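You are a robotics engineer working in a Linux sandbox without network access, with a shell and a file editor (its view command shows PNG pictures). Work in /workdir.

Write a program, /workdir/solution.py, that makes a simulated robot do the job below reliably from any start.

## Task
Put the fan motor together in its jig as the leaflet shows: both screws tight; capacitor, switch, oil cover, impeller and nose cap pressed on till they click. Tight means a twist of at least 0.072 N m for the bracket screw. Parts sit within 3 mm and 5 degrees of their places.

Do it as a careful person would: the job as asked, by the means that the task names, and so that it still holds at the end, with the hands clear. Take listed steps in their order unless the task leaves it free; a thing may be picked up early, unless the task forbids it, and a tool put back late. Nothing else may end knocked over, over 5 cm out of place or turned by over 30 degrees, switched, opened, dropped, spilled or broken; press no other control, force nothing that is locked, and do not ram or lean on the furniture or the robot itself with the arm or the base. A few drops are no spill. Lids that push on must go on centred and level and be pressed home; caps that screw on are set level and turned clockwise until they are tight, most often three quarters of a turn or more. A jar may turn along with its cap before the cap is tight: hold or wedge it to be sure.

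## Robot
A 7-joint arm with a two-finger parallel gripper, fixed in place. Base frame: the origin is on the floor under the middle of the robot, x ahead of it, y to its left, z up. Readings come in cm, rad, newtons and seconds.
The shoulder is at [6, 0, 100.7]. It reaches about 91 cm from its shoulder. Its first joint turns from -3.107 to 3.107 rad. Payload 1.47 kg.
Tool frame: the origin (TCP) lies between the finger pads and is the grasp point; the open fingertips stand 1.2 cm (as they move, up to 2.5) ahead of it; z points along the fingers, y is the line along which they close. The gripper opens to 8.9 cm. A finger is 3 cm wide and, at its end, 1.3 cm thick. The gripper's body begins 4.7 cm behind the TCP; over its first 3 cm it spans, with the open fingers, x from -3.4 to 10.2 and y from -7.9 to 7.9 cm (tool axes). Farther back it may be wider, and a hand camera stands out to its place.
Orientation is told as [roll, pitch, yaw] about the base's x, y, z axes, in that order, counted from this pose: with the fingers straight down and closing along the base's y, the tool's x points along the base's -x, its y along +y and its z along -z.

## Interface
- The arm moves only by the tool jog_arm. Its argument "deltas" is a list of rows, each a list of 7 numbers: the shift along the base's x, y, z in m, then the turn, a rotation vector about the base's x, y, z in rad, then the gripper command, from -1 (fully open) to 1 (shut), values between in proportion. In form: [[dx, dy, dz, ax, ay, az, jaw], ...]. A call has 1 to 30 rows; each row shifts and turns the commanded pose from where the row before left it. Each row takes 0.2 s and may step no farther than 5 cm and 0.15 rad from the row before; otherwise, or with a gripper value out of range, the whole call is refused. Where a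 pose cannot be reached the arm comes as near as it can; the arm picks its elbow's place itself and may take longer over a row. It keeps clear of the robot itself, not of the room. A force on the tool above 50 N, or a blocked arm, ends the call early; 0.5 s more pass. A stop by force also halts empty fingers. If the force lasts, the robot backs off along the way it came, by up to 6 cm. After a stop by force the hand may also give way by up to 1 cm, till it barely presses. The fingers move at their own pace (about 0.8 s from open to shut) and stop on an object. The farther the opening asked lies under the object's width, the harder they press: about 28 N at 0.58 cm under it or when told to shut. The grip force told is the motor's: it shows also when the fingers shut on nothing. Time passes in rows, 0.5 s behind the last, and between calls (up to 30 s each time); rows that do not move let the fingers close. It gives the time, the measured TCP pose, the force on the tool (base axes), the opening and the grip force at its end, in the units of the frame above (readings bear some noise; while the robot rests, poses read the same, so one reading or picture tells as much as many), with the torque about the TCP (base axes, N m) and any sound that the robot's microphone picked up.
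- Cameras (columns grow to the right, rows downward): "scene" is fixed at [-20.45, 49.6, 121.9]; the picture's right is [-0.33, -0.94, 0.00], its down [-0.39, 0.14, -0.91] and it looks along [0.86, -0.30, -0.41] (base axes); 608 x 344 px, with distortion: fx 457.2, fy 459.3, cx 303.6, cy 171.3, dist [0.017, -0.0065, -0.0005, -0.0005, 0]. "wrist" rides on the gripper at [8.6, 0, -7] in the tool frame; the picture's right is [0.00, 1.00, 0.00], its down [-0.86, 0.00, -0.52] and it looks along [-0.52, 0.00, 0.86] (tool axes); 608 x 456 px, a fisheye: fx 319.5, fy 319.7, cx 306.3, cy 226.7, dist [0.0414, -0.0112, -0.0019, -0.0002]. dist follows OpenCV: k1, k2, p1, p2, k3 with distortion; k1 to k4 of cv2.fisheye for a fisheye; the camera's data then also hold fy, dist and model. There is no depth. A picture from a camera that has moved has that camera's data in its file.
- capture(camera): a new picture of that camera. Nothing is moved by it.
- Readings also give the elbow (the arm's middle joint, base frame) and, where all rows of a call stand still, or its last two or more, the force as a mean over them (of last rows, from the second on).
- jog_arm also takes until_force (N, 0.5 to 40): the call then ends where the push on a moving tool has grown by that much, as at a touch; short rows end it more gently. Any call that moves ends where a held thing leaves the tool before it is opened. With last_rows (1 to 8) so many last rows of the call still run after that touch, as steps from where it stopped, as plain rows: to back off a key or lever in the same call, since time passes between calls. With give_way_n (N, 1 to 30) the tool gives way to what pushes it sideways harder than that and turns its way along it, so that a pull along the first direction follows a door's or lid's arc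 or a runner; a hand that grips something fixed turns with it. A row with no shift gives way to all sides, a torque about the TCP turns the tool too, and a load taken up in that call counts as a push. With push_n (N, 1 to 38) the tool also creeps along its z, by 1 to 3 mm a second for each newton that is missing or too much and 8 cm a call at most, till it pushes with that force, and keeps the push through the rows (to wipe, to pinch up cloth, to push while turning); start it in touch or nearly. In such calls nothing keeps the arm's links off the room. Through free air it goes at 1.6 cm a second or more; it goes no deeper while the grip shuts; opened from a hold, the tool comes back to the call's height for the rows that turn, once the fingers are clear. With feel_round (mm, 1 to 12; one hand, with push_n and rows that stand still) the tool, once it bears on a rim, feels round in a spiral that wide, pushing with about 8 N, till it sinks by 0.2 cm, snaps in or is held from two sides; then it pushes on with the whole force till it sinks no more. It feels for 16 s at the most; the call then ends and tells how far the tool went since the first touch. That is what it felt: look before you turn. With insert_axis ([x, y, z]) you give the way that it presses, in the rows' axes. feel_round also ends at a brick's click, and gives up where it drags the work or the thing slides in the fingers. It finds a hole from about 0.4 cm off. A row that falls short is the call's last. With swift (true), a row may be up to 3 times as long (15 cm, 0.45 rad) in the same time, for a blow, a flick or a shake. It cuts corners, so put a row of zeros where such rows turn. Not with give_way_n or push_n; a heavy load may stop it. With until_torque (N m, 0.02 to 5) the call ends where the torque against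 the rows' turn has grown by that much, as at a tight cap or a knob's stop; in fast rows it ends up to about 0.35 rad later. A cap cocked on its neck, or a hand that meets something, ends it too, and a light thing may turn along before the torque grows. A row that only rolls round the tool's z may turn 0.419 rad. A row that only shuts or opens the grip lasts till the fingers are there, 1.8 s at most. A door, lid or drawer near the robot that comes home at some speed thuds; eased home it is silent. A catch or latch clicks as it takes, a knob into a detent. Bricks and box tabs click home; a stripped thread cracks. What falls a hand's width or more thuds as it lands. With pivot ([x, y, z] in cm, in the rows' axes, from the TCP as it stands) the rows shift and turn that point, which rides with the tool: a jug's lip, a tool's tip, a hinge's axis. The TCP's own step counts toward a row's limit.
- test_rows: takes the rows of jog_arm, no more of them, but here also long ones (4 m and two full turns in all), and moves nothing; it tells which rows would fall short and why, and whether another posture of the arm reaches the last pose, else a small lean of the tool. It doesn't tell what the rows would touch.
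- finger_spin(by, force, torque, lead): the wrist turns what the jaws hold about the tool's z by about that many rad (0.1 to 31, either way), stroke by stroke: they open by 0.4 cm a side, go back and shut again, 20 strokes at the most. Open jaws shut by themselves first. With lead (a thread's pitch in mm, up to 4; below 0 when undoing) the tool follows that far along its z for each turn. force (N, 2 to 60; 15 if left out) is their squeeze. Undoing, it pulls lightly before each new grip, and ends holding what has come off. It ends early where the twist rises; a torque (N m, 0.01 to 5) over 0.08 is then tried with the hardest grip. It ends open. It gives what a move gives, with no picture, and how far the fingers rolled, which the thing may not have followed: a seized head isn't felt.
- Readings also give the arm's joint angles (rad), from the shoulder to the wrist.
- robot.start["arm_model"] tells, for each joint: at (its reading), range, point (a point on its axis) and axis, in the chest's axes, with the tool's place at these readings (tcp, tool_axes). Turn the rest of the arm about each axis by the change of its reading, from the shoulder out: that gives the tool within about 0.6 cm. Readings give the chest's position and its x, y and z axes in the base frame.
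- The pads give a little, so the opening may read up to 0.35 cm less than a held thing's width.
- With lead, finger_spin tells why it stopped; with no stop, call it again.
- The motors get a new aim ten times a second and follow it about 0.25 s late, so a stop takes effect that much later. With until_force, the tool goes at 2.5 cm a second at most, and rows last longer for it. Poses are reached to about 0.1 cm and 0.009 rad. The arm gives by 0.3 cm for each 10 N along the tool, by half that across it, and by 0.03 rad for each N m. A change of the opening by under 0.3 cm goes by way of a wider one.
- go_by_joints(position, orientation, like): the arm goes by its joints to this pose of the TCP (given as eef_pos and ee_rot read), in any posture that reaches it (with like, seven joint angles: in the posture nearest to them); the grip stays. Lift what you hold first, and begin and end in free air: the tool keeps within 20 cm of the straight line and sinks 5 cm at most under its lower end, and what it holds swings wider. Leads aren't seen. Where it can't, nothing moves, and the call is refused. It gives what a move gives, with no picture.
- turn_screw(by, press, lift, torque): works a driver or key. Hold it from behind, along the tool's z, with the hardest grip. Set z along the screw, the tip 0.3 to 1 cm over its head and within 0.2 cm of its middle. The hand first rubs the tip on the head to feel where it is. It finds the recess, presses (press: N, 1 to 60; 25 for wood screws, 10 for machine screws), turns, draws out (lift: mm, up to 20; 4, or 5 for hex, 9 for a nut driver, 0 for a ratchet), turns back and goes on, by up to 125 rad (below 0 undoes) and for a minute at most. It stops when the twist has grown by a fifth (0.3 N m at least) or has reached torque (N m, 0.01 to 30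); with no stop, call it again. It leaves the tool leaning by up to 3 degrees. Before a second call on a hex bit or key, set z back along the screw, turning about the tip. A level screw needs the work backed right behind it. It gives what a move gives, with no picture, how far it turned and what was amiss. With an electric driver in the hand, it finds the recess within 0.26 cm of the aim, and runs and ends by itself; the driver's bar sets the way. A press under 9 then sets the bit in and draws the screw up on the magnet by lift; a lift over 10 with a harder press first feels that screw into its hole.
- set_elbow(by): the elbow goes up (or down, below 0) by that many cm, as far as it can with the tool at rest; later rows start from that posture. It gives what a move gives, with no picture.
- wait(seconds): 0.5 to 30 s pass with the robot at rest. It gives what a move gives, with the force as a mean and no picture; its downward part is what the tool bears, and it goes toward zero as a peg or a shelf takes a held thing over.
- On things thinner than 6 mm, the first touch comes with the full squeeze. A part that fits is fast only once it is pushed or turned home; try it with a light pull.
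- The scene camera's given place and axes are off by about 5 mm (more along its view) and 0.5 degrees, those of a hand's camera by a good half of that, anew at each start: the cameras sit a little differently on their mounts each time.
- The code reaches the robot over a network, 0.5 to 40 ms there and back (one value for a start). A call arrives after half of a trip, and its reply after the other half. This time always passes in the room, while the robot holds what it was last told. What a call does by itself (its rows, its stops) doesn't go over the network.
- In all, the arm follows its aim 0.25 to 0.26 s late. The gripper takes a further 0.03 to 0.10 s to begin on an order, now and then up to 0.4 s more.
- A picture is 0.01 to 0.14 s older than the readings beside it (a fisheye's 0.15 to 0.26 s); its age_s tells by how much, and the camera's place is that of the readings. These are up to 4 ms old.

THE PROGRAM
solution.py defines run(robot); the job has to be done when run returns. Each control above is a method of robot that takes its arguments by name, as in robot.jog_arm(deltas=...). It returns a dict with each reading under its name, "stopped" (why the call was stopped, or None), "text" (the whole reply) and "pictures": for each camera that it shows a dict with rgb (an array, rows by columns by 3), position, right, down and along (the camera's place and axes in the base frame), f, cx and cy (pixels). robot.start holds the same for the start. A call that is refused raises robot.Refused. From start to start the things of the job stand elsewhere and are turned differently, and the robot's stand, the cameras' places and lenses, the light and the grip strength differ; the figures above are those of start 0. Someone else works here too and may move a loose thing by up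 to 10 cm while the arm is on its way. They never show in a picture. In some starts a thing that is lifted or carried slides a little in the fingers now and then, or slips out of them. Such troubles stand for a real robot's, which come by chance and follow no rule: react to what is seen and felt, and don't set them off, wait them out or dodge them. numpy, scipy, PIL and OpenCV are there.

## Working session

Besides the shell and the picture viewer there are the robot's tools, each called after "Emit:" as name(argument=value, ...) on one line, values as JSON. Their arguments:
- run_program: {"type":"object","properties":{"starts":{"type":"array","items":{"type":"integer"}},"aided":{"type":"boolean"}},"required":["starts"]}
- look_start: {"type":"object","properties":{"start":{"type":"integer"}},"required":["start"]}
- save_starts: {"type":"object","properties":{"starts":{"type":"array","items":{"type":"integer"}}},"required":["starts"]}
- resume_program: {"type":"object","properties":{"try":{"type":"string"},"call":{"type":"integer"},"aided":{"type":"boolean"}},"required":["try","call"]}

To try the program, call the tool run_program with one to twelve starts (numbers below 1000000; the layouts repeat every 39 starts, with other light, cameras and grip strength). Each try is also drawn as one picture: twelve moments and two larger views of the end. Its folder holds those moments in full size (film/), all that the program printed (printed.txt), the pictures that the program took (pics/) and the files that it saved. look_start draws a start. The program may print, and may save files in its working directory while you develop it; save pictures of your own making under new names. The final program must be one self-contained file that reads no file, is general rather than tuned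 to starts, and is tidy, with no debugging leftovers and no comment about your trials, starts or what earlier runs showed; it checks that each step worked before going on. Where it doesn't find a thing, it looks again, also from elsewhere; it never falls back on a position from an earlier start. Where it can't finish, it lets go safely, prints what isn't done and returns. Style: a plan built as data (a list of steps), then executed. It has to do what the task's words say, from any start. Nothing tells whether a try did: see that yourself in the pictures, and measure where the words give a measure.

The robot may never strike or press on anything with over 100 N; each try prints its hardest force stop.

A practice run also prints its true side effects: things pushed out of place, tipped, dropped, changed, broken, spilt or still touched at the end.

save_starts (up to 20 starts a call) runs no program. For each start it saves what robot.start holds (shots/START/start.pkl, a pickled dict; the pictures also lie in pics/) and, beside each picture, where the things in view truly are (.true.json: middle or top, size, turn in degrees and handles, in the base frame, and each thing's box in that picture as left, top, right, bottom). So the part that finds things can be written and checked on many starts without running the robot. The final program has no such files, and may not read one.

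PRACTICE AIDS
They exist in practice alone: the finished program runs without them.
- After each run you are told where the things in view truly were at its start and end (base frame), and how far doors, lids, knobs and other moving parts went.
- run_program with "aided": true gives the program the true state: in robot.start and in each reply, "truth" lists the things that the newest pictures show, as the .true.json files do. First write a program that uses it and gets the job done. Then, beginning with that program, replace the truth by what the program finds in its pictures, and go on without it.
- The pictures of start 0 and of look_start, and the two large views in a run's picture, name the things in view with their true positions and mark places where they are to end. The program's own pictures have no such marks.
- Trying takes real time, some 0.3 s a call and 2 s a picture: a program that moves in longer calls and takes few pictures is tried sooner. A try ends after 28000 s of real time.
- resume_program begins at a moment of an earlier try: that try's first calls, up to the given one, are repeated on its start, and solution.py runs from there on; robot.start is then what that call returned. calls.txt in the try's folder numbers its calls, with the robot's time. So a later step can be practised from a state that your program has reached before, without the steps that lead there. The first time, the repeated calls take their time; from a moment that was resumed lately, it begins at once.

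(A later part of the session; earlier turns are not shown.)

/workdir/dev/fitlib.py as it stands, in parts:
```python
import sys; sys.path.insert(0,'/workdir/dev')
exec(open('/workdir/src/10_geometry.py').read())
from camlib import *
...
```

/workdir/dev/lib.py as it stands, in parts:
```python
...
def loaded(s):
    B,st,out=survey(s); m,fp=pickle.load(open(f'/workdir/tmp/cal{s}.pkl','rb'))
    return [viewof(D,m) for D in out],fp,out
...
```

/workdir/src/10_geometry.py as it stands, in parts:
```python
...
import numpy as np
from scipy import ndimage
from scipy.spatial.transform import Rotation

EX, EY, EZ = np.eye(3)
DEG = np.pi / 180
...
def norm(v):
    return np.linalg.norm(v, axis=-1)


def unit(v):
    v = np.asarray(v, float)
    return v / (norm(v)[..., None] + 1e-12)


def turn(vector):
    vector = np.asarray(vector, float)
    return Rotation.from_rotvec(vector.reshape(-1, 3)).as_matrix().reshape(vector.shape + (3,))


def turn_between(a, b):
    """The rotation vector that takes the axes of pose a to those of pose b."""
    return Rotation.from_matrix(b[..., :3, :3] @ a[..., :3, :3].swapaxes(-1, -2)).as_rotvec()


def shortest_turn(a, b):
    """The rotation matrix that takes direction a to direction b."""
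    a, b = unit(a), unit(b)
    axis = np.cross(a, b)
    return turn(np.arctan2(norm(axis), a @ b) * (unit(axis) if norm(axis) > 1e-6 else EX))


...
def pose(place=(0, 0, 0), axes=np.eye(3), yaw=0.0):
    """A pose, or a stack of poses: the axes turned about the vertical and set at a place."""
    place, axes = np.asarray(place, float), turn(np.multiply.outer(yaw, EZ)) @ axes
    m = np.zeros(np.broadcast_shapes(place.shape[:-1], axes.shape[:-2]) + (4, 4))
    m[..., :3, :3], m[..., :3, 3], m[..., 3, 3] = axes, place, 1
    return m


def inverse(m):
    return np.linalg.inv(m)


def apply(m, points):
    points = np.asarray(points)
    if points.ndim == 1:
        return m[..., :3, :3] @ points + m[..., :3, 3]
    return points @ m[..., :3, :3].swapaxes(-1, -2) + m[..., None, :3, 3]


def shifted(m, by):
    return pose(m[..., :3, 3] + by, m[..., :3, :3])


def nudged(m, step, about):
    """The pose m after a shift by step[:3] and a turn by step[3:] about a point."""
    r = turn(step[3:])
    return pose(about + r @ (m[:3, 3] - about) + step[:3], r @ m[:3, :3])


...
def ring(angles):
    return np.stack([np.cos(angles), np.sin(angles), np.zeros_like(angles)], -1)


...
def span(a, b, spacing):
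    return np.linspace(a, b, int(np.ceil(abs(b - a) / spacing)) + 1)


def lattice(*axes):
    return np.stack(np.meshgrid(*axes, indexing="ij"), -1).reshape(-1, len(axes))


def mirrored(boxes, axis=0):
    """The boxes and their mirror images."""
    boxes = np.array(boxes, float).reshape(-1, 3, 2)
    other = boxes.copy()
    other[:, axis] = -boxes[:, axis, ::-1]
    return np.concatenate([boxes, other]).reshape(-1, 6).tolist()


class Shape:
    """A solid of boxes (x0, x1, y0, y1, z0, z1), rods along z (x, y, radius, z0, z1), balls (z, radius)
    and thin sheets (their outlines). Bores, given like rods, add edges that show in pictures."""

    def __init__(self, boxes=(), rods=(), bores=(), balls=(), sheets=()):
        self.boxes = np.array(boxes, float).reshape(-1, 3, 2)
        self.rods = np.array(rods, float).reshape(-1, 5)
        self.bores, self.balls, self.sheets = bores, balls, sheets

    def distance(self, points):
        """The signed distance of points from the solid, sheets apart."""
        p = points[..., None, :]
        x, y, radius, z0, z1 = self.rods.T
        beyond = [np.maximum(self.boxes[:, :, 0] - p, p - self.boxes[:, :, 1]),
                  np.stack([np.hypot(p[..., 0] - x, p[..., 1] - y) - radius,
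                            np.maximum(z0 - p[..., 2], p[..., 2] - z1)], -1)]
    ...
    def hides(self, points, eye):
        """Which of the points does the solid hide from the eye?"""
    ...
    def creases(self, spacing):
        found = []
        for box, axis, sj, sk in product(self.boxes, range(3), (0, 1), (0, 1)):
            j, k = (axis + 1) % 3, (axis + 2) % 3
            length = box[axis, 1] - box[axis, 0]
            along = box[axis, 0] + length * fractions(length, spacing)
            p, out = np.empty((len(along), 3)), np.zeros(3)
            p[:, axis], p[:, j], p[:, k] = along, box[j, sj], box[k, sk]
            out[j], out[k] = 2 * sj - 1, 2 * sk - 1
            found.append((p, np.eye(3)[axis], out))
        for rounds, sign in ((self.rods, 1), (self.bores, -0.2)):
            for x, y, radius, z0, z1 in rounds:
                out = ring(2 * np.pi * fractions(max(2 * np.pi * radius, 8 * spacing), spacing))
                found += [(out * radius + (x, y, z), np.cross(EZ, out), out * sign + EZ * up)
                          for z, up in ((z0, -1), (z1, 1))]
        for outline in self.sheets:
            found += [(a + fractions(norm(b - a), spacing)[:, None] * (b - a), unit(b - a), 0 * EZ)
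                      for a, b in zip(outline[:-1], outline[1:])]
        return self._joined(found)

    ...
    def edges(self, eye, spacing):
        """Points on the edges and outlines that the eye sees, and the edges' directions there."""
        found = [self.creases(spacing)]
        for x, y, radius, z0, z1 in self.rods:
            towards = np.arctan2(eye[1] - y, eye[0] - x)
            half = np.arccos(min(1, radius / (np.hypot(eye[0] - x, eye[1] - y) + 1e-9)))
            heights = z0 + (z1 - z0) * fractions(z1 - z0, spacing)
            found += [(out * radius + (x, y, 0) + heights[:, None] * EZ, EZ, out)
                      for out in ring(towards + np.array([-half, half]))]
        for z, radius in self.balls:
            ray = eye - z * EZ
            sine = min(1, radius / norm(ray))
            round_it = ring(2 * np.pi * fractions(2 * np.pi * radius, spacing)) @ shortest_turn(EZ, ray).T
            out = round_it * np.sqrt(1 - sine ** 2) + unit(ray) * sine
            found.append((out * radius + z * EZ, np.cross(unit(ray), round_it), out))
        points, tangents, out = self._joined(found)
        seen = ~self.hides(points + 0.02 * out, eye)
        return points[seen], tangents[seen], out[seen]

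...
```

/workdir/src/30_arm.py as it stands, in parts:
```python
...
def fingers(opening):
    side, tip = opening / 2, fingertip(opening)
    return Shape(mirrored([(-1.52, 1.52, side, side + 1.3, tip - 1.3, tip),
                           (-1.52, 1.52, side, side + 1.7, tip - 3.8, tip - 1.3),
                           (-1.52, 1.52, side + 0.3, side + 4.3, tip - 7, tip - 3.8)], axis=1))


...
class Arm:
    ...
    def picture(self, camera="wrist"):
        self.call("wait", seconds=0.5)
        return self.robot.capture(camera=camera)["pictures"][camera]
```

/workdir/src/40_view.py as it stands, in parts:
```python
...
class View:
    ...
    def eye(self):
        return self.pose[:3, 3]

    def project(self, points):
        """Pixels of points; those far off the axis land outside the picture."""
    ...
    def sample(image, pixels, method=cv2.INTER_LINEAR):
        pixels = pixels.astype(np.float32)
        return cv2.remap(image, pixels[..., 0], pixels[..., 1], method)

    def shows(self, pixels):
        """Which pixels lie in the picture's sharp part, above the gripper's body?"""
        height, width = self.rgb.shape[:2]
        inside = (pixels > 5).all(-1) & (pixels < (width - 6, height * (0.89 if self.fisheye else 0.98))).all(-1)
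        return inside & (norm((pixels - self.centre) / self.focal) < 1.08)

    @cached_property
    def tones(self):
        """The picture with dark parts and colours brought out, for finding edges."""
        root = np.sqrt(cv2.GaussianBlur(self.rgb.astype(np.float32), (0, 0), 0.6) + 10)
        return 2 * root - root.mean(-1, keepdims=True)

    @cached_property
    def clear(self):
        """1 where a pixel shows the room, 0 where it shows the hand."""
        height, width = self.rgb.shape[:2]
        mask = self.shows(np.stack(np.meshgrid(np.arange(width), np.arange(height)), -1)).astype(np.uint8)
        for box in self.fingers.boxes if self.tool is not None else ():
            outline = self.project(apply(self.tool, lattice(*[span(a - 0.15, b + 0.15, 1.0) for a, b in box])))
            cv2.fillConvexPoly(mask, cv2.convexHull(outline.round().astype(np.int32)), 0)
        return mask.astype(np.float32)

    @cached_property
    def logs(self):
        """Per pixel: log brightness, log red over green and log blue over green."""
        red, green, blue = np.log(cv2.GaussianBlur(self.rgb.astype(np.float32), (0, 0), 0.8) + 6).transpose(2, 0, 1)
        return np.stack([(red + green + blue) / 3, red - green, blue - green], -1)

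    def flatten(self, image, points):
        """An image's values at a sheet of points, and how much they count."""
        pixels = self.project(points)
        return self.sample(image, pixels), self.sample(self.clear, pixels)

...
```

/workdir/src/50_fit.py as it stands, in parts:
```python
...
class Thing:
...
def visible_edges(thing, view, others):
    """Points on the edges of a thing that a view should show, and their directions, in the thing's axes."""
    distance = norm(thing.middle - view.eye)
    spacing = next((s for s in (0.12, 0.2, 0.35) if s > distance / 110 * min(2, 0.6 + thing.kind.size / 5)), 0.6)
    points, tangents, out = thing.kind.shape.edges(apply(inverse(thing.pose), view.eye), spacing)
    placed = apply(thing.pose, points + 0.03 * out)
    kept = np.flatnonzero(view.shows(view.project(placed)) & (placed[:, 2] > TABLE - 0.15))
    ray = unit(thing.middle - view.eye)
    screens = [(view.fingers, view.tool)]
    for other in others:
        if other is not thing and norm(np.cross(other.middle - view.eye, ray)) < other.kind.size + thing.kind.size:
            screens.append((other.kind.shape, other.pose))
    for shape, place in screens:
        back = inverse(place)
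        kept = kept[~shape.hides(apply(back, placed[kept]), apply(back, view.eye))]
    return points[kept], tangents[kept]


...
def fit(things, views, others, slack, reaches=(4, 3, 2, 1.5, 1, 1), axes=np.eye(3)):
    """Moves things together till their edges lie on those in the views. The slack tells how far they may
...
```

View /workdir/tmp/a.png

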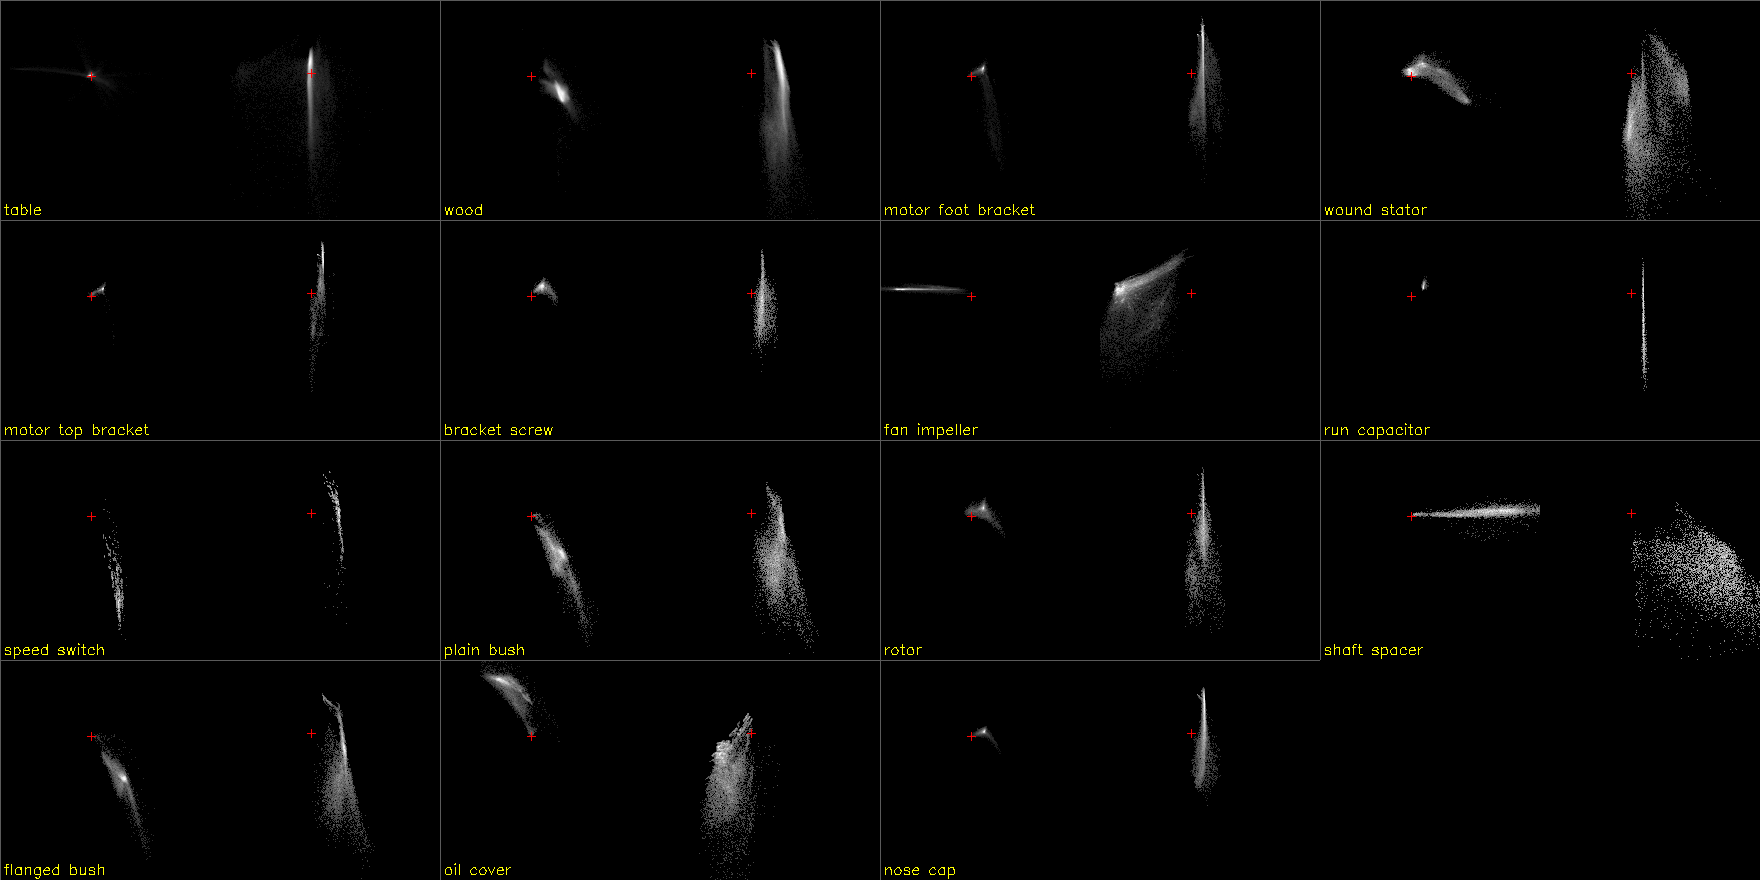

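```bash
cd /workdir; python - <<'E'
s=open('src/10_geometry.py').read()
s=s.replace('''and thin sheets (their outlines). Bores, given like rods, add edges that show in pictures."""

    def __init__(self, boxes=(), rods=(), bores=(), balls=(), sheets=()):
        self.boxes = np.array(boxes, float).reshape(-1, 3, 2)
        self.rods = np.array(rods, float).reshape(-1, 5)
''','''and thin sheets (their outlines). Bores are rods that only add edges, lumps are rods without edges."""

    def __init__(self, boxes=(), rods=(), bores=(), lumps=(), balls=(), sheets=()):
        self.boxes = np.array(boxes, float).reshape(-1, 3, 2)
        self.rods, self.crisp = np.array([*rods, *lumps], float).reshape(-1, 5), rods
''')
s=s.replace("for rounds, sign in ((self.rods, 1), (self.bores, -0.2)):","for rounds, sign in ((self.crisp, 1), (self.bores, -0.2)):")
s=s.replace('''        found = [self.creases(spacing)]
        for x, y, radius, z0, z1 in self.rods:''','''        found = [self.creases(spacing)]
        for x, y, radius, z0, z1 in self.crisp:''')
s=s.replace("from scipy import ndimage\n","from scipy.spatial import cKDTree\n")
s+='''
    @cached_property
    def pieces(self):
        """Clouds of points whose convex hulls make up the shape."""
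        circle = ring(np.arange(12) * 30 * DEG)
        return ([lattice(*box) for box in self.boxes] + list(self.sheets)
                + [np.r_[circle * r + (x, y, z0), circle * r + (x, y, z1)] for x, y, r, z0, z1 in self.rods]
                + [Shape(balls=[ball]).skin(0.5) for ball in self.balls])
'''
open('src/10_geometry.py','w').write(s)
E
cat > src/20_kit.py <<'E'


# ---------------------------------------------------------------- the kit

TABLE = 74.0
BENCH_FRONT, BENCH_RIGHT = -11.4, 30.0

# Each colour is a stretch in (log red/green, log blue/green), counted from the bench top's, and its spread.
PALETTE = {
    "bench": ((-0.02, -0.02), (0.01, 0.0), 0.03),
    "grey": ((0.11, 0.07), (0.2, 0.12), 0.035),
    "wood": ((0.3, -0.12), (0.47, -0.33), 0.055),
    "copper": ((0.35, 0.02), (0.8, -0.35), 0.07),
    "brass": ((0.22, -0.4), (0.5, -1.5), 0.11),
    "red": ((0.65, 0.05), (2.2, 0.1), 0.08),
    "blue": ((-0.05, 0.35), (-0.6, 1.0), 0.1),
    "teal": ((-0.22, 0.09), (-1.4, 0.09), 0.04),
    "green": ((-0.15, -0.25), (-0.5, -0.7), 0.09),
}


@dataclass(eq=False)
class Kind:
    """What a kind of thing looks like and how it can lie."""
    shape: Shape
    colours: tuple = ()
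    downs: tuple = ((0, 0, -1),)    # its own directions that can point down when it rests
    folds: int = 1                  # how many ways round its z are alike; 0 for a round thing
    reversible: bool = False        # the same upside down
    marks: tuple = ()               # spots of another colour

    @cached_property
    def middle(self):
        heights = self.shape.skin(0.3)[:, 2]
        return EZ * (heights.min() + heights.max()) / 2

    @cached_property
    def size(self):
        return norm(self.shape.skin(0.3) - self.middle).max()

    @cached_property
    def probes(self):
        """Points on the thing, and points just outside it."""
        chance, skin = np.random.default_rng(0), self.shape.skin(0.1)
        for x, y, radius, _, _ in self.shape.bores:
            skin = skin[np.hypot(skin[:, 0] - x, skin[:, 1] - y) > radius * (radius > 0.5)]
        around = chance.uniform(skin.min(0) - 0.7, skin.max(0) + 0.7, (6000, 3))
        away = cKDTree(skin).query(around)[0]
        around = around[(away > 0.3) & (away < 0.7) & (self.shape.distance(around) > 0)]
        return chance.choice(skin, 140, replace=False).astype(np.float32), around[:140].astype(np.float32)


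def corner_screws(x, y, top):
    return [(sx * (x - 0.6), sy * (y - 0.6), 0.26, top - 0.05, top + 0.02) for sx in (-1, 1) for sy in (-1, 1)]


def pair(x, y, radius, z0, z1, middle=0.0):
    return [(middle - x, y, radius, z0, z1), (middle + x, y, radius, z0, z1)]


def tube(radius, bore, height):
    return Shape(rods=[(0, 0, radius, 0, height)], bores=[(0, 0, bore, 0, height)])


UPRIGHT, UPENDED, SIDEWAYS = (0, 0, -1), (0, 0, 1), (0, -1, 0)
BLADE = np.array([(1.5, 0.9, 1.1), (3.4, 2.6, 1.17), (4.38, 3.04, 1.14), (5.7, 2.5, 1.06), (6.57, 0.93, 0.76),
                  (6.57, -0.93, 0.53), (5.7, -2.5, 0.33), (4.38, -3.04, 0.2), (3.4, -2.6, 0.19), (1.5, -0.9, 0.2)])

JIG = Kind(Shape([(-6.98, 6.98, -6.47, 6.47, 0, 1.2)] + mirrored([
    (1.38, 6, 2.36, 3.24, 1.2, 1.8), (5.14, 6, -3.25, 2.36, 1.2, 1.8), (4.02, 5.14, -3.25, -2.35, 1.2, 1.8)]),
    bores=corner_screws(6.98, 6.47, 1.2)))
HOLDER = Kind(Shape([(-7.52, 7.52, -2.27, 2.27, 0, 2.07)], pair(2.15, 0, 0.36, 2.07, 3.04, 2.64),
                    [(-4.52, 0, 0.55, 0, 2.07)] + corner_screws(7.5, 2.25, 2.07)))
STRIP = Kind(Shape([(-6.02, 6.02, -1.52, 1.52, 0, 1.17)], bores=corner_screws(6, 1.5, 1.17)
                   + pair(0.7, 0, 0.21, 0, 1.17, -2.73) + pair(0.5, 0, 0.21, 0, 1.17, 3.15)))
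SCREWDRIVER = Kind(Shape(rods=[(0, 0, 1.55, 0, 5.5), (0, 0, 1.35, 5.5, 10.3), (0, 0, 0.3, 10.3, 20.4)]),
                   ("grey", "green"), (SIDEWAYS,), 0, marks=(((0, 0, 0.8), "green"), ((0, 0, 9), "green")))
FOOT = Kind(Shape(
    [(-4.98, 4.98, -2.19, 2.19, 0, 1.21), (-1.67, 1.67, -5.37, -2.19, 0, 0.42), (-1.52, 1.52, -5.31, -3.68, 0.42, 1.28),
     (-1.18, 1.18, 2.19, 5.38, 0, 0.42), (-1.12, 1.12, 3.81, 5.38, 0.42, 1.28)],
    pair(4, 0, 0.59, 1.97, 5.59) + pair(4, 0, 0.86, 1.21, 1.97),
    [(0, 0, 0.94, 0.4, 1.21)] + pair(4, 0, 0.23, 4, 5.59) + pair(0.71, -4.5, 0.22, 0.6, 1.28)
    + pair(0.5, 4.6, 0.22, 0.6, 1.28)),
    ("grey", "brass"), (UPRIGHT, (0, 0.63, 0.78), (0, -0.63, 0.78)), marks=(((0, 4.6, 1), "brass"), ((0, -4.5, 1), "grey")))
CAPACITOR = Kind(Shape([(-1.68, 1.68, -0.71, 0.71, 0.68, 3.17)], pair(0.7, 0, 0.08, 0, 0.68)),
                 ("grey",), (SIDEWAYS, (1, 0, 0), UPENDED), 2)
SWITCH = Kind(Shape([(-1, 1, -0.75, 0.75, 0.68, 2.67)], pair(0.5, 0, 0.08, 0, 0.68) + [(0, 0, 0.31, 2.67, 3.17)]),
              ("brass",), (SIDEWAYS, (1, 0, 0)), 2, marks=(((0, 0, 3), "grey"),))
PLAIN_BUSH = Kind(tube(0.87, 0.55, 1.6), ("brass",), (UPRIGHT, SIDEWAYS), 0, True)
STATOR = Kind(Shape(rods=[(0, 0, 2.79, 0.47, 3.06)] + pair(4, 0, 0.94, 0.47, 3.0), lumps=[(0, 0, 2.3, 0, 3.55)],
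                    bores=pair(4, 0, 0.72, 0.47, 3.0)),
              ("grey", "copper"), (UPRIGHT, SIDEWAYS), 2, True, (((0, 2.1, 3.3), "copper"), ((0, -2.1, 3.3), "copper")))
ROTOR = Kind(Shape(rods=[(0, 0, 0.5, 0, 1.63), (0, 0, 1.35, 1.63, 3.84), (0, 0, 0.49, 3.84, 7.32),
                         (0, 0, 0.29, 7.32, 10.6)]), ("grey",), (UPRIGHT, SIDEWAYS, (0, -1, 0.157)), 0)
SPACER = Kind(tube(0.8, 0.53, 1.02), ("red",), (UPRIGHT, SIDEWAYS), 0, True)
TOP_BRACKET = Kind(Shape([(-5, 5, -1.5, 1.5, 0.55, 1.33)], lumps=pair(4, 0, 0.9, 0, 0.55),
                         bores=[(0, 0, 0.91, 0.55, 1.33)] + pair(4, 0, 0.32, 0.55, 1.33)),
                   ("grey",), (UPRIGHT, UPENDED, SIDEWAYS), 2)
SCREW = Kind(Shape(rods=[(0, 0, 0.24, 0, 1.63), (0, 0, 0.44, 1.63, 1.99)]),
             ("speck",), (UPRIGHT, UPENDED, (0, -1, -0.123)), 0)
FLANGED_BUSH = Kind(Shape(rods=[(0, 0, 0.84, 0, 0.9), (0, 0, 1.25, 0.9, 1.71)], bores=[(0, 0, 0.54, 0, 1.71)]),
                    ("brass",), (UPRIGHT, UPENDED, SIDEWAYS, (0, -1, -0.45)), 0)
OIL_COVER = Kind(tube(1.6, 0.53, 1.22), ("blue",), (UPRIGHT, SIDEWAYS), 0)
IMPELLER = Kind(Shape(rods=[(0, 0, 1.6, 0, 2.18)], bores=[(0, 0, 0.37, 0, 2.18)],
                      sheets=[BLADE @ turn(EZ * a * DEG).T for a in (0, 120, 240)]), ("teal",), (UPRIGHT, UPENDED), 3)
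NOSE_CAP = Kind(Shape(rods=[(0, 0, 1.11, 0, 1.1)], balls=[(1.08, 1.06)]), ("grey",), (UPRIGHT, SIDEWAYS), 0)

FIXTURES = {"jig": (JIG, (0, 0)), "holder": (HOLDER, (17.535, 9.99)), "strip": (STRIP, (16.53, 4.29))}

# The loose things, in the order in which they are looked for: a found one explains its part of the pictures.
LOOSE = {"impeller": IMPELLER, "oil cover": OIL_COVER, "spacer": SPACER, "foot bracket": FOOT,
         "screwdriver": SCREWDRIVER, "stator": STATOR, "top bracket": TOP_BRACKET, "rotor": ROTOR, "switch": SWITCH,
         "flanged bush": FLANGED_BUSH, "plain bush": PLAIN_BUSH, "capacitor": CAPACITOR, "nose cap": NOSE_CAP,
         "first screw": SCREW, "second screw": SCREW}
E
cat > src/35_relief.py <<'E'


# ---------------------------------------------------------------- free space

class Relief:
    """A map of heights over and around the bench, in the jig's axes."""

    CELL, CORNER, CELLS = 0.1, np.array([-62.0, -70.0]), (1020, 1200)

    def __init__(self, bench, heights=None):
        self.bench, self.back, self.widened = bench, inverse(bench).astype(np.float32), {}
        self.heights = np.zeros(self.CELLS, np.float32) if heights is None else heights

    @classmethod
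    def of_room(cls, bench, shoulder, leaflet, doubt=0.0):
        """The wall, the door, the leaflet, the neighbouring kit and the robot's own stand."""
        u, v = np.indices(cls.CELLS) * cls.CELL + cls.CORNER[:, None, None]
        base = apply(inverse(bench), shoulder)
        from_base = np.hypot(u - base[0], v - base[1])
        leaning = (v - leaflet[0] - leaflet[1] * u + 0.3 + doubt) * 1.45
        heights = np.max([
            200.0 * ((u > 33.6 - doubt) | ((u > 29.6 - doubt) & (v < -4.4 + doubt))),
            leaning.clip(0, 28) * (np.abs(u - 2) < 25 + doubt),
            leaning.clip(0, 28) * (u < -33),
            2.5 * ((u < -29.6 + doubt) & (v > 7.5 - doubt)) + 3.5 * ((u < -31 + doubt) & (v > 8 - doubt)),
            2.5 * (u < -34 + doubt), 9.0 * (u < -39 + doubt),
            3.0 * (from_base < 24) + 35.0 * (from_base < 11)], 0)
        return cls(bench, heights.astype(np.float32))

    def cells(self, local):
        index = ((local[..., :2] - self.CORNER.astype(np.float32)) / self.CELL + 0.5).astype(np.int32)
        return index[..., 0].clip(0, self.CELLS[0] - 1), index[..., 1].clip(0, self.CELLS[1] - 1)

    def adding(self, things):
        heights = self.heights.copy()
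        for thing in things:
            local = apply(self.back @ thing.pose, thing.kind.shape.skin(0.1))
            np.maximum.at(heights, self.cells(local), local[:, 2].astype(np.float32))
        return Relief(self.bench, heights)

    def headroom(self, poses, points, margin=0.0):
        """For each pose, how far its points keep above all that stands within a margin of them."""
        if margin not in self.widened:
            width = 2 * round(margin / self.CELL) + 1
            self.widened[margin] = cv2.dilate(self.heights, cv2.getStructuringElement(cv2.MORPH_ELLIPSE, (width, width)))
        local = apply((self.back @ poses).astype(np.float32), points.astype(np.float32))
        return (local[..., 2] - self.widened[margin][self.cells(local)]).min(-1)
E
python - <<'E'
s=open('/workdir/src/40_view.py').read()
s=s.replace('''        for box in self.fingers.boxes if self.tool is not None else ():
            outline = self.project(apply(self.tool, lattice(*[span(a - 0.15, b + 0.15, 1.0) for a, b in box])))
            cv2.fillConvexPoly(mask, cv2.convexHull(outline.round().astype(np.int32)), 0)
        return mask.astype(np.float32)
''','''        if self.tool is not None:
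            self.blot(mask, self.tool, self.fingers.pieces, 9)
        return mask.astype(np.float32)

    def blot(self, mask, place, pieces, rim):
        """Clears the pixels of a mask that convex pieces cover, and a rim round them."""
        for piece in pieces:
            pixels = self.project(apply(place, (piece[:, None] + piece).reshape(-1, 3) / 2))
            outline = cv2.convexHull(pixels.round().astype(np.int32))
            cv2.fillConvexPoly(mask, outline, 0)
            cv2.polylines(mask, [outline], True, 0, rim)
''')
s=s.replace('''    def flatten(self''','''    def paint(self, bench, green):
        """Works out how likely each pixel is of each colour, given the bench top's own green."""
        hue, odds = self.logs[..., 1:] - green[1:].astype(np.float32), {}
        grain = 0.012 * np.exp(green[0] - self.logs[..., 0]).astype(np.float32)
        for name, (start, end, spread) in PALETTE.items():
            start, way = np.float32(start), np.float32(end) - np.float32(start)
            off = hue - start - ((hue - start) @ way / (way @ way)).clip(0, 1)[..., None] * way
            odds[name] = (1 + (off ** 2).sum(-1) / (4 * (spread ** 2 + grain ** 2))) ** -4
        total = sum(odds.values()) + 1e-3
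        self.colours = {name: value / total for name, value in odds.items()}
        top = np.ones(total.shape, np.uint8)
        for u, v in lattice(np.arange(BENCH_RIGHT, -50, -5), np.arange(BENCH_FRONT, 28, 5)):
            self.blot(top, bench, [lattice((u - 5, u), (v, v + 5), (0,))], 1)
        unusual = 0
        for width in (17, 31):
            usual = np.log(cv2.medianBlur(self.rgb, width).astype(np.float32) + 6)
            odd = self.logs - np.stack([usual.mean(-1), usual[..., 0] - usual[..., 1], usual[..., 2] - usual[..., 1]], -1)
            unusual = np.maximum(unusual, (norm(odd * np.float32([1, 3, 3])) / 0.25 - 0.4).clip(0, 1))
        pale = self.colours["grey"] + 0.5 * (self.colours["bench"] + self.colours["wood"] + self.colours["copper"])
        self.colours["speck"] = cv2.GaussianBlur(unusual * pale, (0, 0), 1.0)
        self.colours["grey"] *= np.where(top, 0.35 + 0.65 * unusual, 1).astype(np.float32)

    def flatten(self''')
open('/workdir/src/40_view.py','w').write(s)
E
cat > src/55_find.py <<'E'


# ---------------------------------------------------------------- finding things

def colour_volume(kind, views, known, bench, area):
    """How much the views agree on a kind's colours in the cells over an area (u0, u1, v0, v1) of the bench."""
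    cell = np.array([0.2, 0.2, max(0.25, (min(2 * kind.size, 9) + 2.5) / 16)])
    corner = np.array([area[0], area[2], cell[2] / 2])
    coarse = np.ceil([(area[1] - area[0]) / 0.8, (area[3] - area[2]) / 0.8]).astype(int)
    sheet = lattice(np.arange(coarse[0]) * 0.8 + 0.3, np.arange(coarse[1]) * 0.8 + 0.3, [0]).reshape(*coarse, 3) + corner
    total = np.zeros((16, 4 * coarse[0], 4 * coarse[1], 2), np.float32)
    for view in views:
        unexplained = view.clear.copy()
        for thing in known:
            shape = thing.kind.shape
            details = shape if thing.kind.colours else Shape(rods=[*shape.rods, *[(*b[:3], b[4], b[4]) for b in shape.bores]])
            view.blot(unexplained, thing.pose, details.pieces, 3)
        own = sum(view.colours[name] for name in kind.colours)
        weight = unexplained * (0.35 + 0.65 * (own + view.colours["bench"]).clip(0, 1))
        image = np.dstack([own * weight, weight + 0.15 * (view.clear - unexplained)])
        for level, layer in enumerate(total):
            points = apply(bench, sheet + EZ * level * cell[2])
            near = cv2.resize((30 / norm(points - view.eye)).astype(np.float32) ** 2, None, fx=4, fy=4)
            layer += view.sample(image, cv2.resize(view.project(points).astype(np.float32), None, fx=4, fy=4)) * near[..., None]
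    volume = np.pad(np.moveaxis(total[..., 0] / (total[..., 1] + 0.15), 0, 2) ** 2, 1)
    return volume, pose(-corner / cell + 1.5, np.diag(1 / cell)) @ inverse(bench)


def likely_poses(kind, volume, to_cells, ground, chance, count):
    """Poses in which a thing, resting on the ground, fills a coloured blob of the volume."""
    inside, outside = kind.probes

    def values(poses, points):
        index = apply((to_cells @ poses).astype(np.float32), points).astype(np.int32)
        return volume[tuple(index[..., i].clip(0, volume.shape[i] - 1) for i in range(3))].mean(1)

    def judged(axes, places):
        poses = pose(places - axes @ kind.middle, axes)
        poses[:, 2, 3] -= ground.headroom(poses, inside * 0.9 + kind.middle * 0.1) - 0.04 * kind.size
        return poses, values(poses, inside) - 0.8 * values(poses, outside)

    draws = 6000
    weights = volume.ravel().astype(float) ** 3 + 1e-12
    cells = np.transpose(np.unravel_index(chance.choice(volume.size, draws, p=weights / weights.sum()), volume.shape))
    rests = np.array([shortest_turn(down, -EZ) for down in kind.downs])
    leans = chance.normal(0, 0.4, (draws, 3)) * (chance.random((draws, 1)) < 0.25)
    axes = turn(np.outer(chance.uniform(0, 2 * np.pi, draws), EZ) + leans) @ rests[chance.integers(len(rests), size=draws)]
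    offsets = (axes @ (chance.choice(inside, draws) - kind.middle)[..., None])[..., 0]
    poses, scores = judged(axes, apply(inverse(to_cells), cells + 0.5) - offsets * chance.random((draws, 1)) ** 0.3)
    for spread, keep in ((1, 60), (0.7, 50), (0.5, 40), (0.3, 30), (0.2, 30)):
        best = distinct(kind, poses, scores, keep)
        poses, scores, brood = poses[best], scores[best], np.repeat(poses[best], 24, 0)
        twists = chance.normal(0, 0.25 * spread, (len(brood), 3))
        twists[::2, :2] = 0
        shifts = chance.normal(0, spread * (0.15 + 0.08 * kind.size), (len(brood), 3))
        young, their = judged(turn(twists) @ brood[:, :3, :3], apply(brood, kind.middle) + shifts)
        poses, scores = np.r_[poses, young], np.r_[scores, their]
    best = distinct(kind, poses, scores, count)
    return poses[best][scores[best] > 0.4 * scores.max()]


def distinct(kind, poses, scores, count):
    """The best poses that differ from each other, and only a few from any one place."""
    middles, left, chosen = apply(poses, kind.middle), scores.copy(), []
    crowd = np.zeros(len(poses))
    while len(chosen) < count and left.max() > -1:
        best = left.argmax()
        chosen.append(best)
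        away = norm(middles - middles[best])
        alike = np.abs(poses[:, :3, 2] @ poses[best, :3, 2]) > 0.93
        if kind.folds:
            alike &= np.abs(poses[:, :3, 0] @ poses[best, :3, 0]) > 0.93
        crowd += away < kind.size
        left[(alike & (away < 0.3 + 0.25 * kind.size)) | (crowd >= max(3, count / 4))] = -9
    return np.array(chosen)


def colour_match(thing, views, others):
    """How well the colours in the views bear out a thing."""
    def share(points, names):
        total = count = 1e-3
        for view in views:
            shown = points[view.unhidden(points, [o for o in others if o is not thing])]
            if len(shown):
                values, clear = view.flatten(sum(view.colours[name] for name in names), shown[None])
                total, count = total + (values * clear).sum(), count + clear.sum()
        return total / count

    kind = thing.kind
    body = share(apply(thing.pose, kind.probes[0] * 0.9 + kind.middle * 0.1), kind.colours)
    marks = [share(apply(thing.pose, [spot]), [name]) for spot, name in kind.marks]
    return body if not marks else 0.6 * body + 0.4 * np.mean(marks)


def best_views(thing, views, count=6):
    """The nearest views that have the thing in the picture."""
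    showing = [v for v in views if v.sample(v.clear, v.project(thing.middle)[None, None])[0, 0] > 0.9]
    return sorted(showing, key=lambda view: norm(view.eye - thing.middle))[:count]


def rested(thing, ground):
    """The thing's pose made exact if it lies flat on a level face, else None."""
    kind, down = thing.kind, -thing.pose[2, :3]
    spins = np.arange(0, 360, 360 // kind.folds) * DEG if kind.folds else [np.arctan2(down[0], -down[1])]
    downs = [turn(EZ * spin) @ unit(d) for d in kind.downs for spin in spins]
    downs += [-d for d in downs if kind.reversible]
    nearest = max(downs, key=lambda d: d @ down)
    if nearest @ down < np.cos(0.06 + 0.12 / kind.size):
        return None
    flat = nudged(thing.pose, np.r_[0, 0, 0, turn_between(np.eye(3), shortest_turn(thing.pose[:3, :3] @ nearest, -EZ))],
                  thing.middle)
    lowest = apply(flat, kind.shape.skin(0.1))[:, 2].min()
    level = TABLE + ground.height_at(thing.middle)
    level = min((TABLE, level), key=lambda z: abs(z - lowest))
    return shifted(flat, EZ * (level - lowest)) if abs(level - lowest) < 0.3 else None


def settle(thing, views, others, ground, reaches=(3, 2, 2, 1.5, 1, 1)):
    """Fits a loose thing to the views, flat on its support where they allow it. Returns how well it fits."""
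    views = best_views(thing, views)
    share = fit([thing], views, others, (0.5, 0.5, 0.3, 0.25, 0.25, 0.3), reaches)
    flat = Thing(thing.name, thing.kind, rested(thing, ground))
    if flat.pose is not None:
        flat_share = fit([flat], views, [o for o in others if o is not thing], (0.5, 0.5, 0, 0, 0, 0.3), (1.5, 1, 1))
        if flat_share > 0.9 * share:
            thing.pose, share = flat.pose, max(flat_share, share) + 0.04
    return share * colour_match(thing, views, others) ** 0.5


def find(name, kind, views, known, ground, area, chance):
    """The candidates for a thing in an area of the bench, the best first, with how well they fit."""
    volume, to_cells = colour_volume(kind, views, known, ground.bench, area)
    found = []
    for place in likely_poses(kind, volume, to_cells, ground, chance, 12 if kind is SCREW else 6):
        centred, variants = place @ pose(kind.middle), [np.eye(3)]
        if not kind.reversible:
            variants.append(turn(np.pi * EY))
        if kind.folds == 1:
            variants = [np.eye(3), turn(np.pi * EZ)]
        if kind is SWITCH:
            variants += [turn(np.pi / 2 * EY), turn(-np.pi / 2 * EY)]
        for variant in variants:
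            thing = Thing(name, kind, centred @ pose(axes=variant) @ pose(-kind.middle))
            score = settle(thing, views, known, ground)
            sunk = ground.headroom(thing.pose, kind.probes[0] * 0.7 + kind.middle * 0.3)
            found.append((score * (1 if -0.3 < sunk < 0.4 + 0.3 * kind.size else 0.5), thing))
    return sorted(found, key=lambda entry: -entry[0])
E
python - <<'E'
s=open('/workdir/src/50_fit.py').read()
a=s.index("    kept = np.flatnonzero"); b=s.index("    return points[kept]")
s=s[:a]+'''    kept = view.unhidden(placed, [other for other in others if other is not thing])
'''+s[b:]
open('/workdir/src/50_fit.py','w').write(s)
s=open('/workdir/src/40_view.py').read()
s=s.replace('''    @cached_property
    def tones''','''    def unhidden(self, points, things):
        """The indices of the points that are in the picture, with neither a finger nor a thing before them."""
        kept = np.flatnonzero(self.shows(self.project(points)) & (points[:, 2] > TABLE - 0.15))
        middle = points.mean(0)
        ray, size = unit(middle - self.eye), norm(points - middle).max()
        screens = [(self.fingers, self.tool)] + [(thing.kind.shape, thing.pose) for thing in things
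                                                 if norm(np.cross(thing.middle - self.eye, ray)) < thing.kind.size + size]
        for shape, place in screens:
            back = inverse(place)
            kept = kept[~shape.hides(apply(back, points[kept]), apply(back, self.eye))]
        return kept

    @cached_property
    def tones''')
open('/workdir/src/40_view.py','w').write(s)
s=open('/workdir/src/35_relief.py').read()
s=s.replace('''    def headroom(''','''    def height_at(self, point):
        u, v = self.cells(apply(self.back, point))
        return self.heights[max(u - 1, 0):u + 2, max(v - 1, 0):v + 2].max()

    def headroom(''')
open('/workdir/src/35_relief.py','w').write(s)
E
cat > dev/det.py <<'E'
exec(open('/workdir/dev/lib.py').read())
TN={'foot bracket':'motor foot bracket','stator':'wound stator','spacer':'shaft spacer','top bracket':'motor top bracket','first screw':'bracket screw','second screw':'bracket screw','impeller':'fan impeller','capacitor':'run capacitor','switch':'speed switch','screwdriver':'green cross screwdriver'}
def painted(s):
    views,fp,out=loaded(s); J=fp[0]
    G=apply(J,lattice(np.arange(-28,29,1.),np.arange(-10,23,1.),[0]))[None]
    green=np.median(np.concatenate([l[0][c[0]>.99] for l,c in (v.flatten(v.logs,G) for v in views)]),0)
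    for v in views: v.paint(J,green)
    return views,fp,out
def det(s):
    t0=time.time(); views,fp,out=painted(s); J=fp[0]
    known=[Thing(n,k,p) for (n,(k,_)),p in zip(FIXTURES.items(),fp)]; T=[t for D in out for t in D['truth']]; line=[]; ch=np.random.default_rng(1)
    for n,k in LOOSE.items():
        ground=Relief(J).adding([x for x in known if not x.kind.colours or x.kind is SCREWDRIVER])
        f=find(n,k,views,known,ground,(-33,32.5,-14,27),ch); sc,th=f[0]; known.append(th)
        sk=k.shape.skin(.1); c=apply(th.pose,(sk.min(0)+sk.max(0))/2); t=min([t for t in T if t['name']==TN.get(n,n)],key=lambda t:norm(t['centre']-c))
        e=norm(t['centre']-c); tilt=np.arccos(th.pose[2,2].clip(-1,1))/DEG; tilt=min(tilt,180-tilt) if k.reversible else tilt
        far=max([x for x,o in f if norm(o.middle-th.middle)>1.5]+[0]); alt=max([x for x,o in f if norm(o.middle-th.middle)<1.5 and (abs if k.reversible else float)(o.pose[:3,2]@th.pose[:3,2])<.8]+[0])
        bad=(e>.25 or abs(tilt-t['tilt'])>8) and k is not SCREWDRIVER or e>1
        line.append('%s %.0f/%.0f/%.0f'%(n[:4],100*sc,100*alt,100*far)+(' [BAD e%.1f t%.0f vs %d]'%(e,tilt,t['tilt']) if bad else ''))
    print(s,'%.0fs'%(time.time()-t0),' '.join(line),flush=True)
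    pickle.dump([(x.name,x.pose) for x in known],open(f'/workdir/tmp/det{s}.pkl','wb'))
if __name__=='__main__':
    for s in sys.argv[1:]: det(int(s))
E
export OMP_NUM_THREADS=1; python dev/det.py 3 > tmp/o1 2>&1 & python dev/det.py 37 > tmp/o2 2>&1; wait; cat tmp/o1 tmp/o2
```

```text
3 52s impe 72/19/10 [BAD e1.5 t0 vs 0] oil  71/66/17 spac 62/11/0 foot 67/0/16 scre 18/3/16 stat 31/0/27 [BAD e15.5 t75 vs 0] top  75/69/19 roto 49/10/18 swit 53/40/27 flan 31/31/29 [BAD e0.4 t81 vs 0] plai 73/0/0 capa 28/24/24 [BAD e17.5 t72 vs 90] nose 61/34/34 firs 50/36/39 seco 40/37/36 [BAD e6.5 t83 vs 0]
37 54s impe 71/18/6 oil  71/68/10 spac 62/36/0 foot 64/0/13 scre 31/3/18 stat 24/15/11 top  76/73/33 roto 18/7/15 [BAD e21.7 t99 vs 0] swit 51/41/26 flan 35/30/21 [BAD e0.5 t52 vs 0] plai 66/25/0 capa 32/22/19 [BAD e0.5 t30 vs 41] nose 54/32/28 [BAD e0.3 t9 vs 0] firs 57/32/53 seco 54/38/38
```

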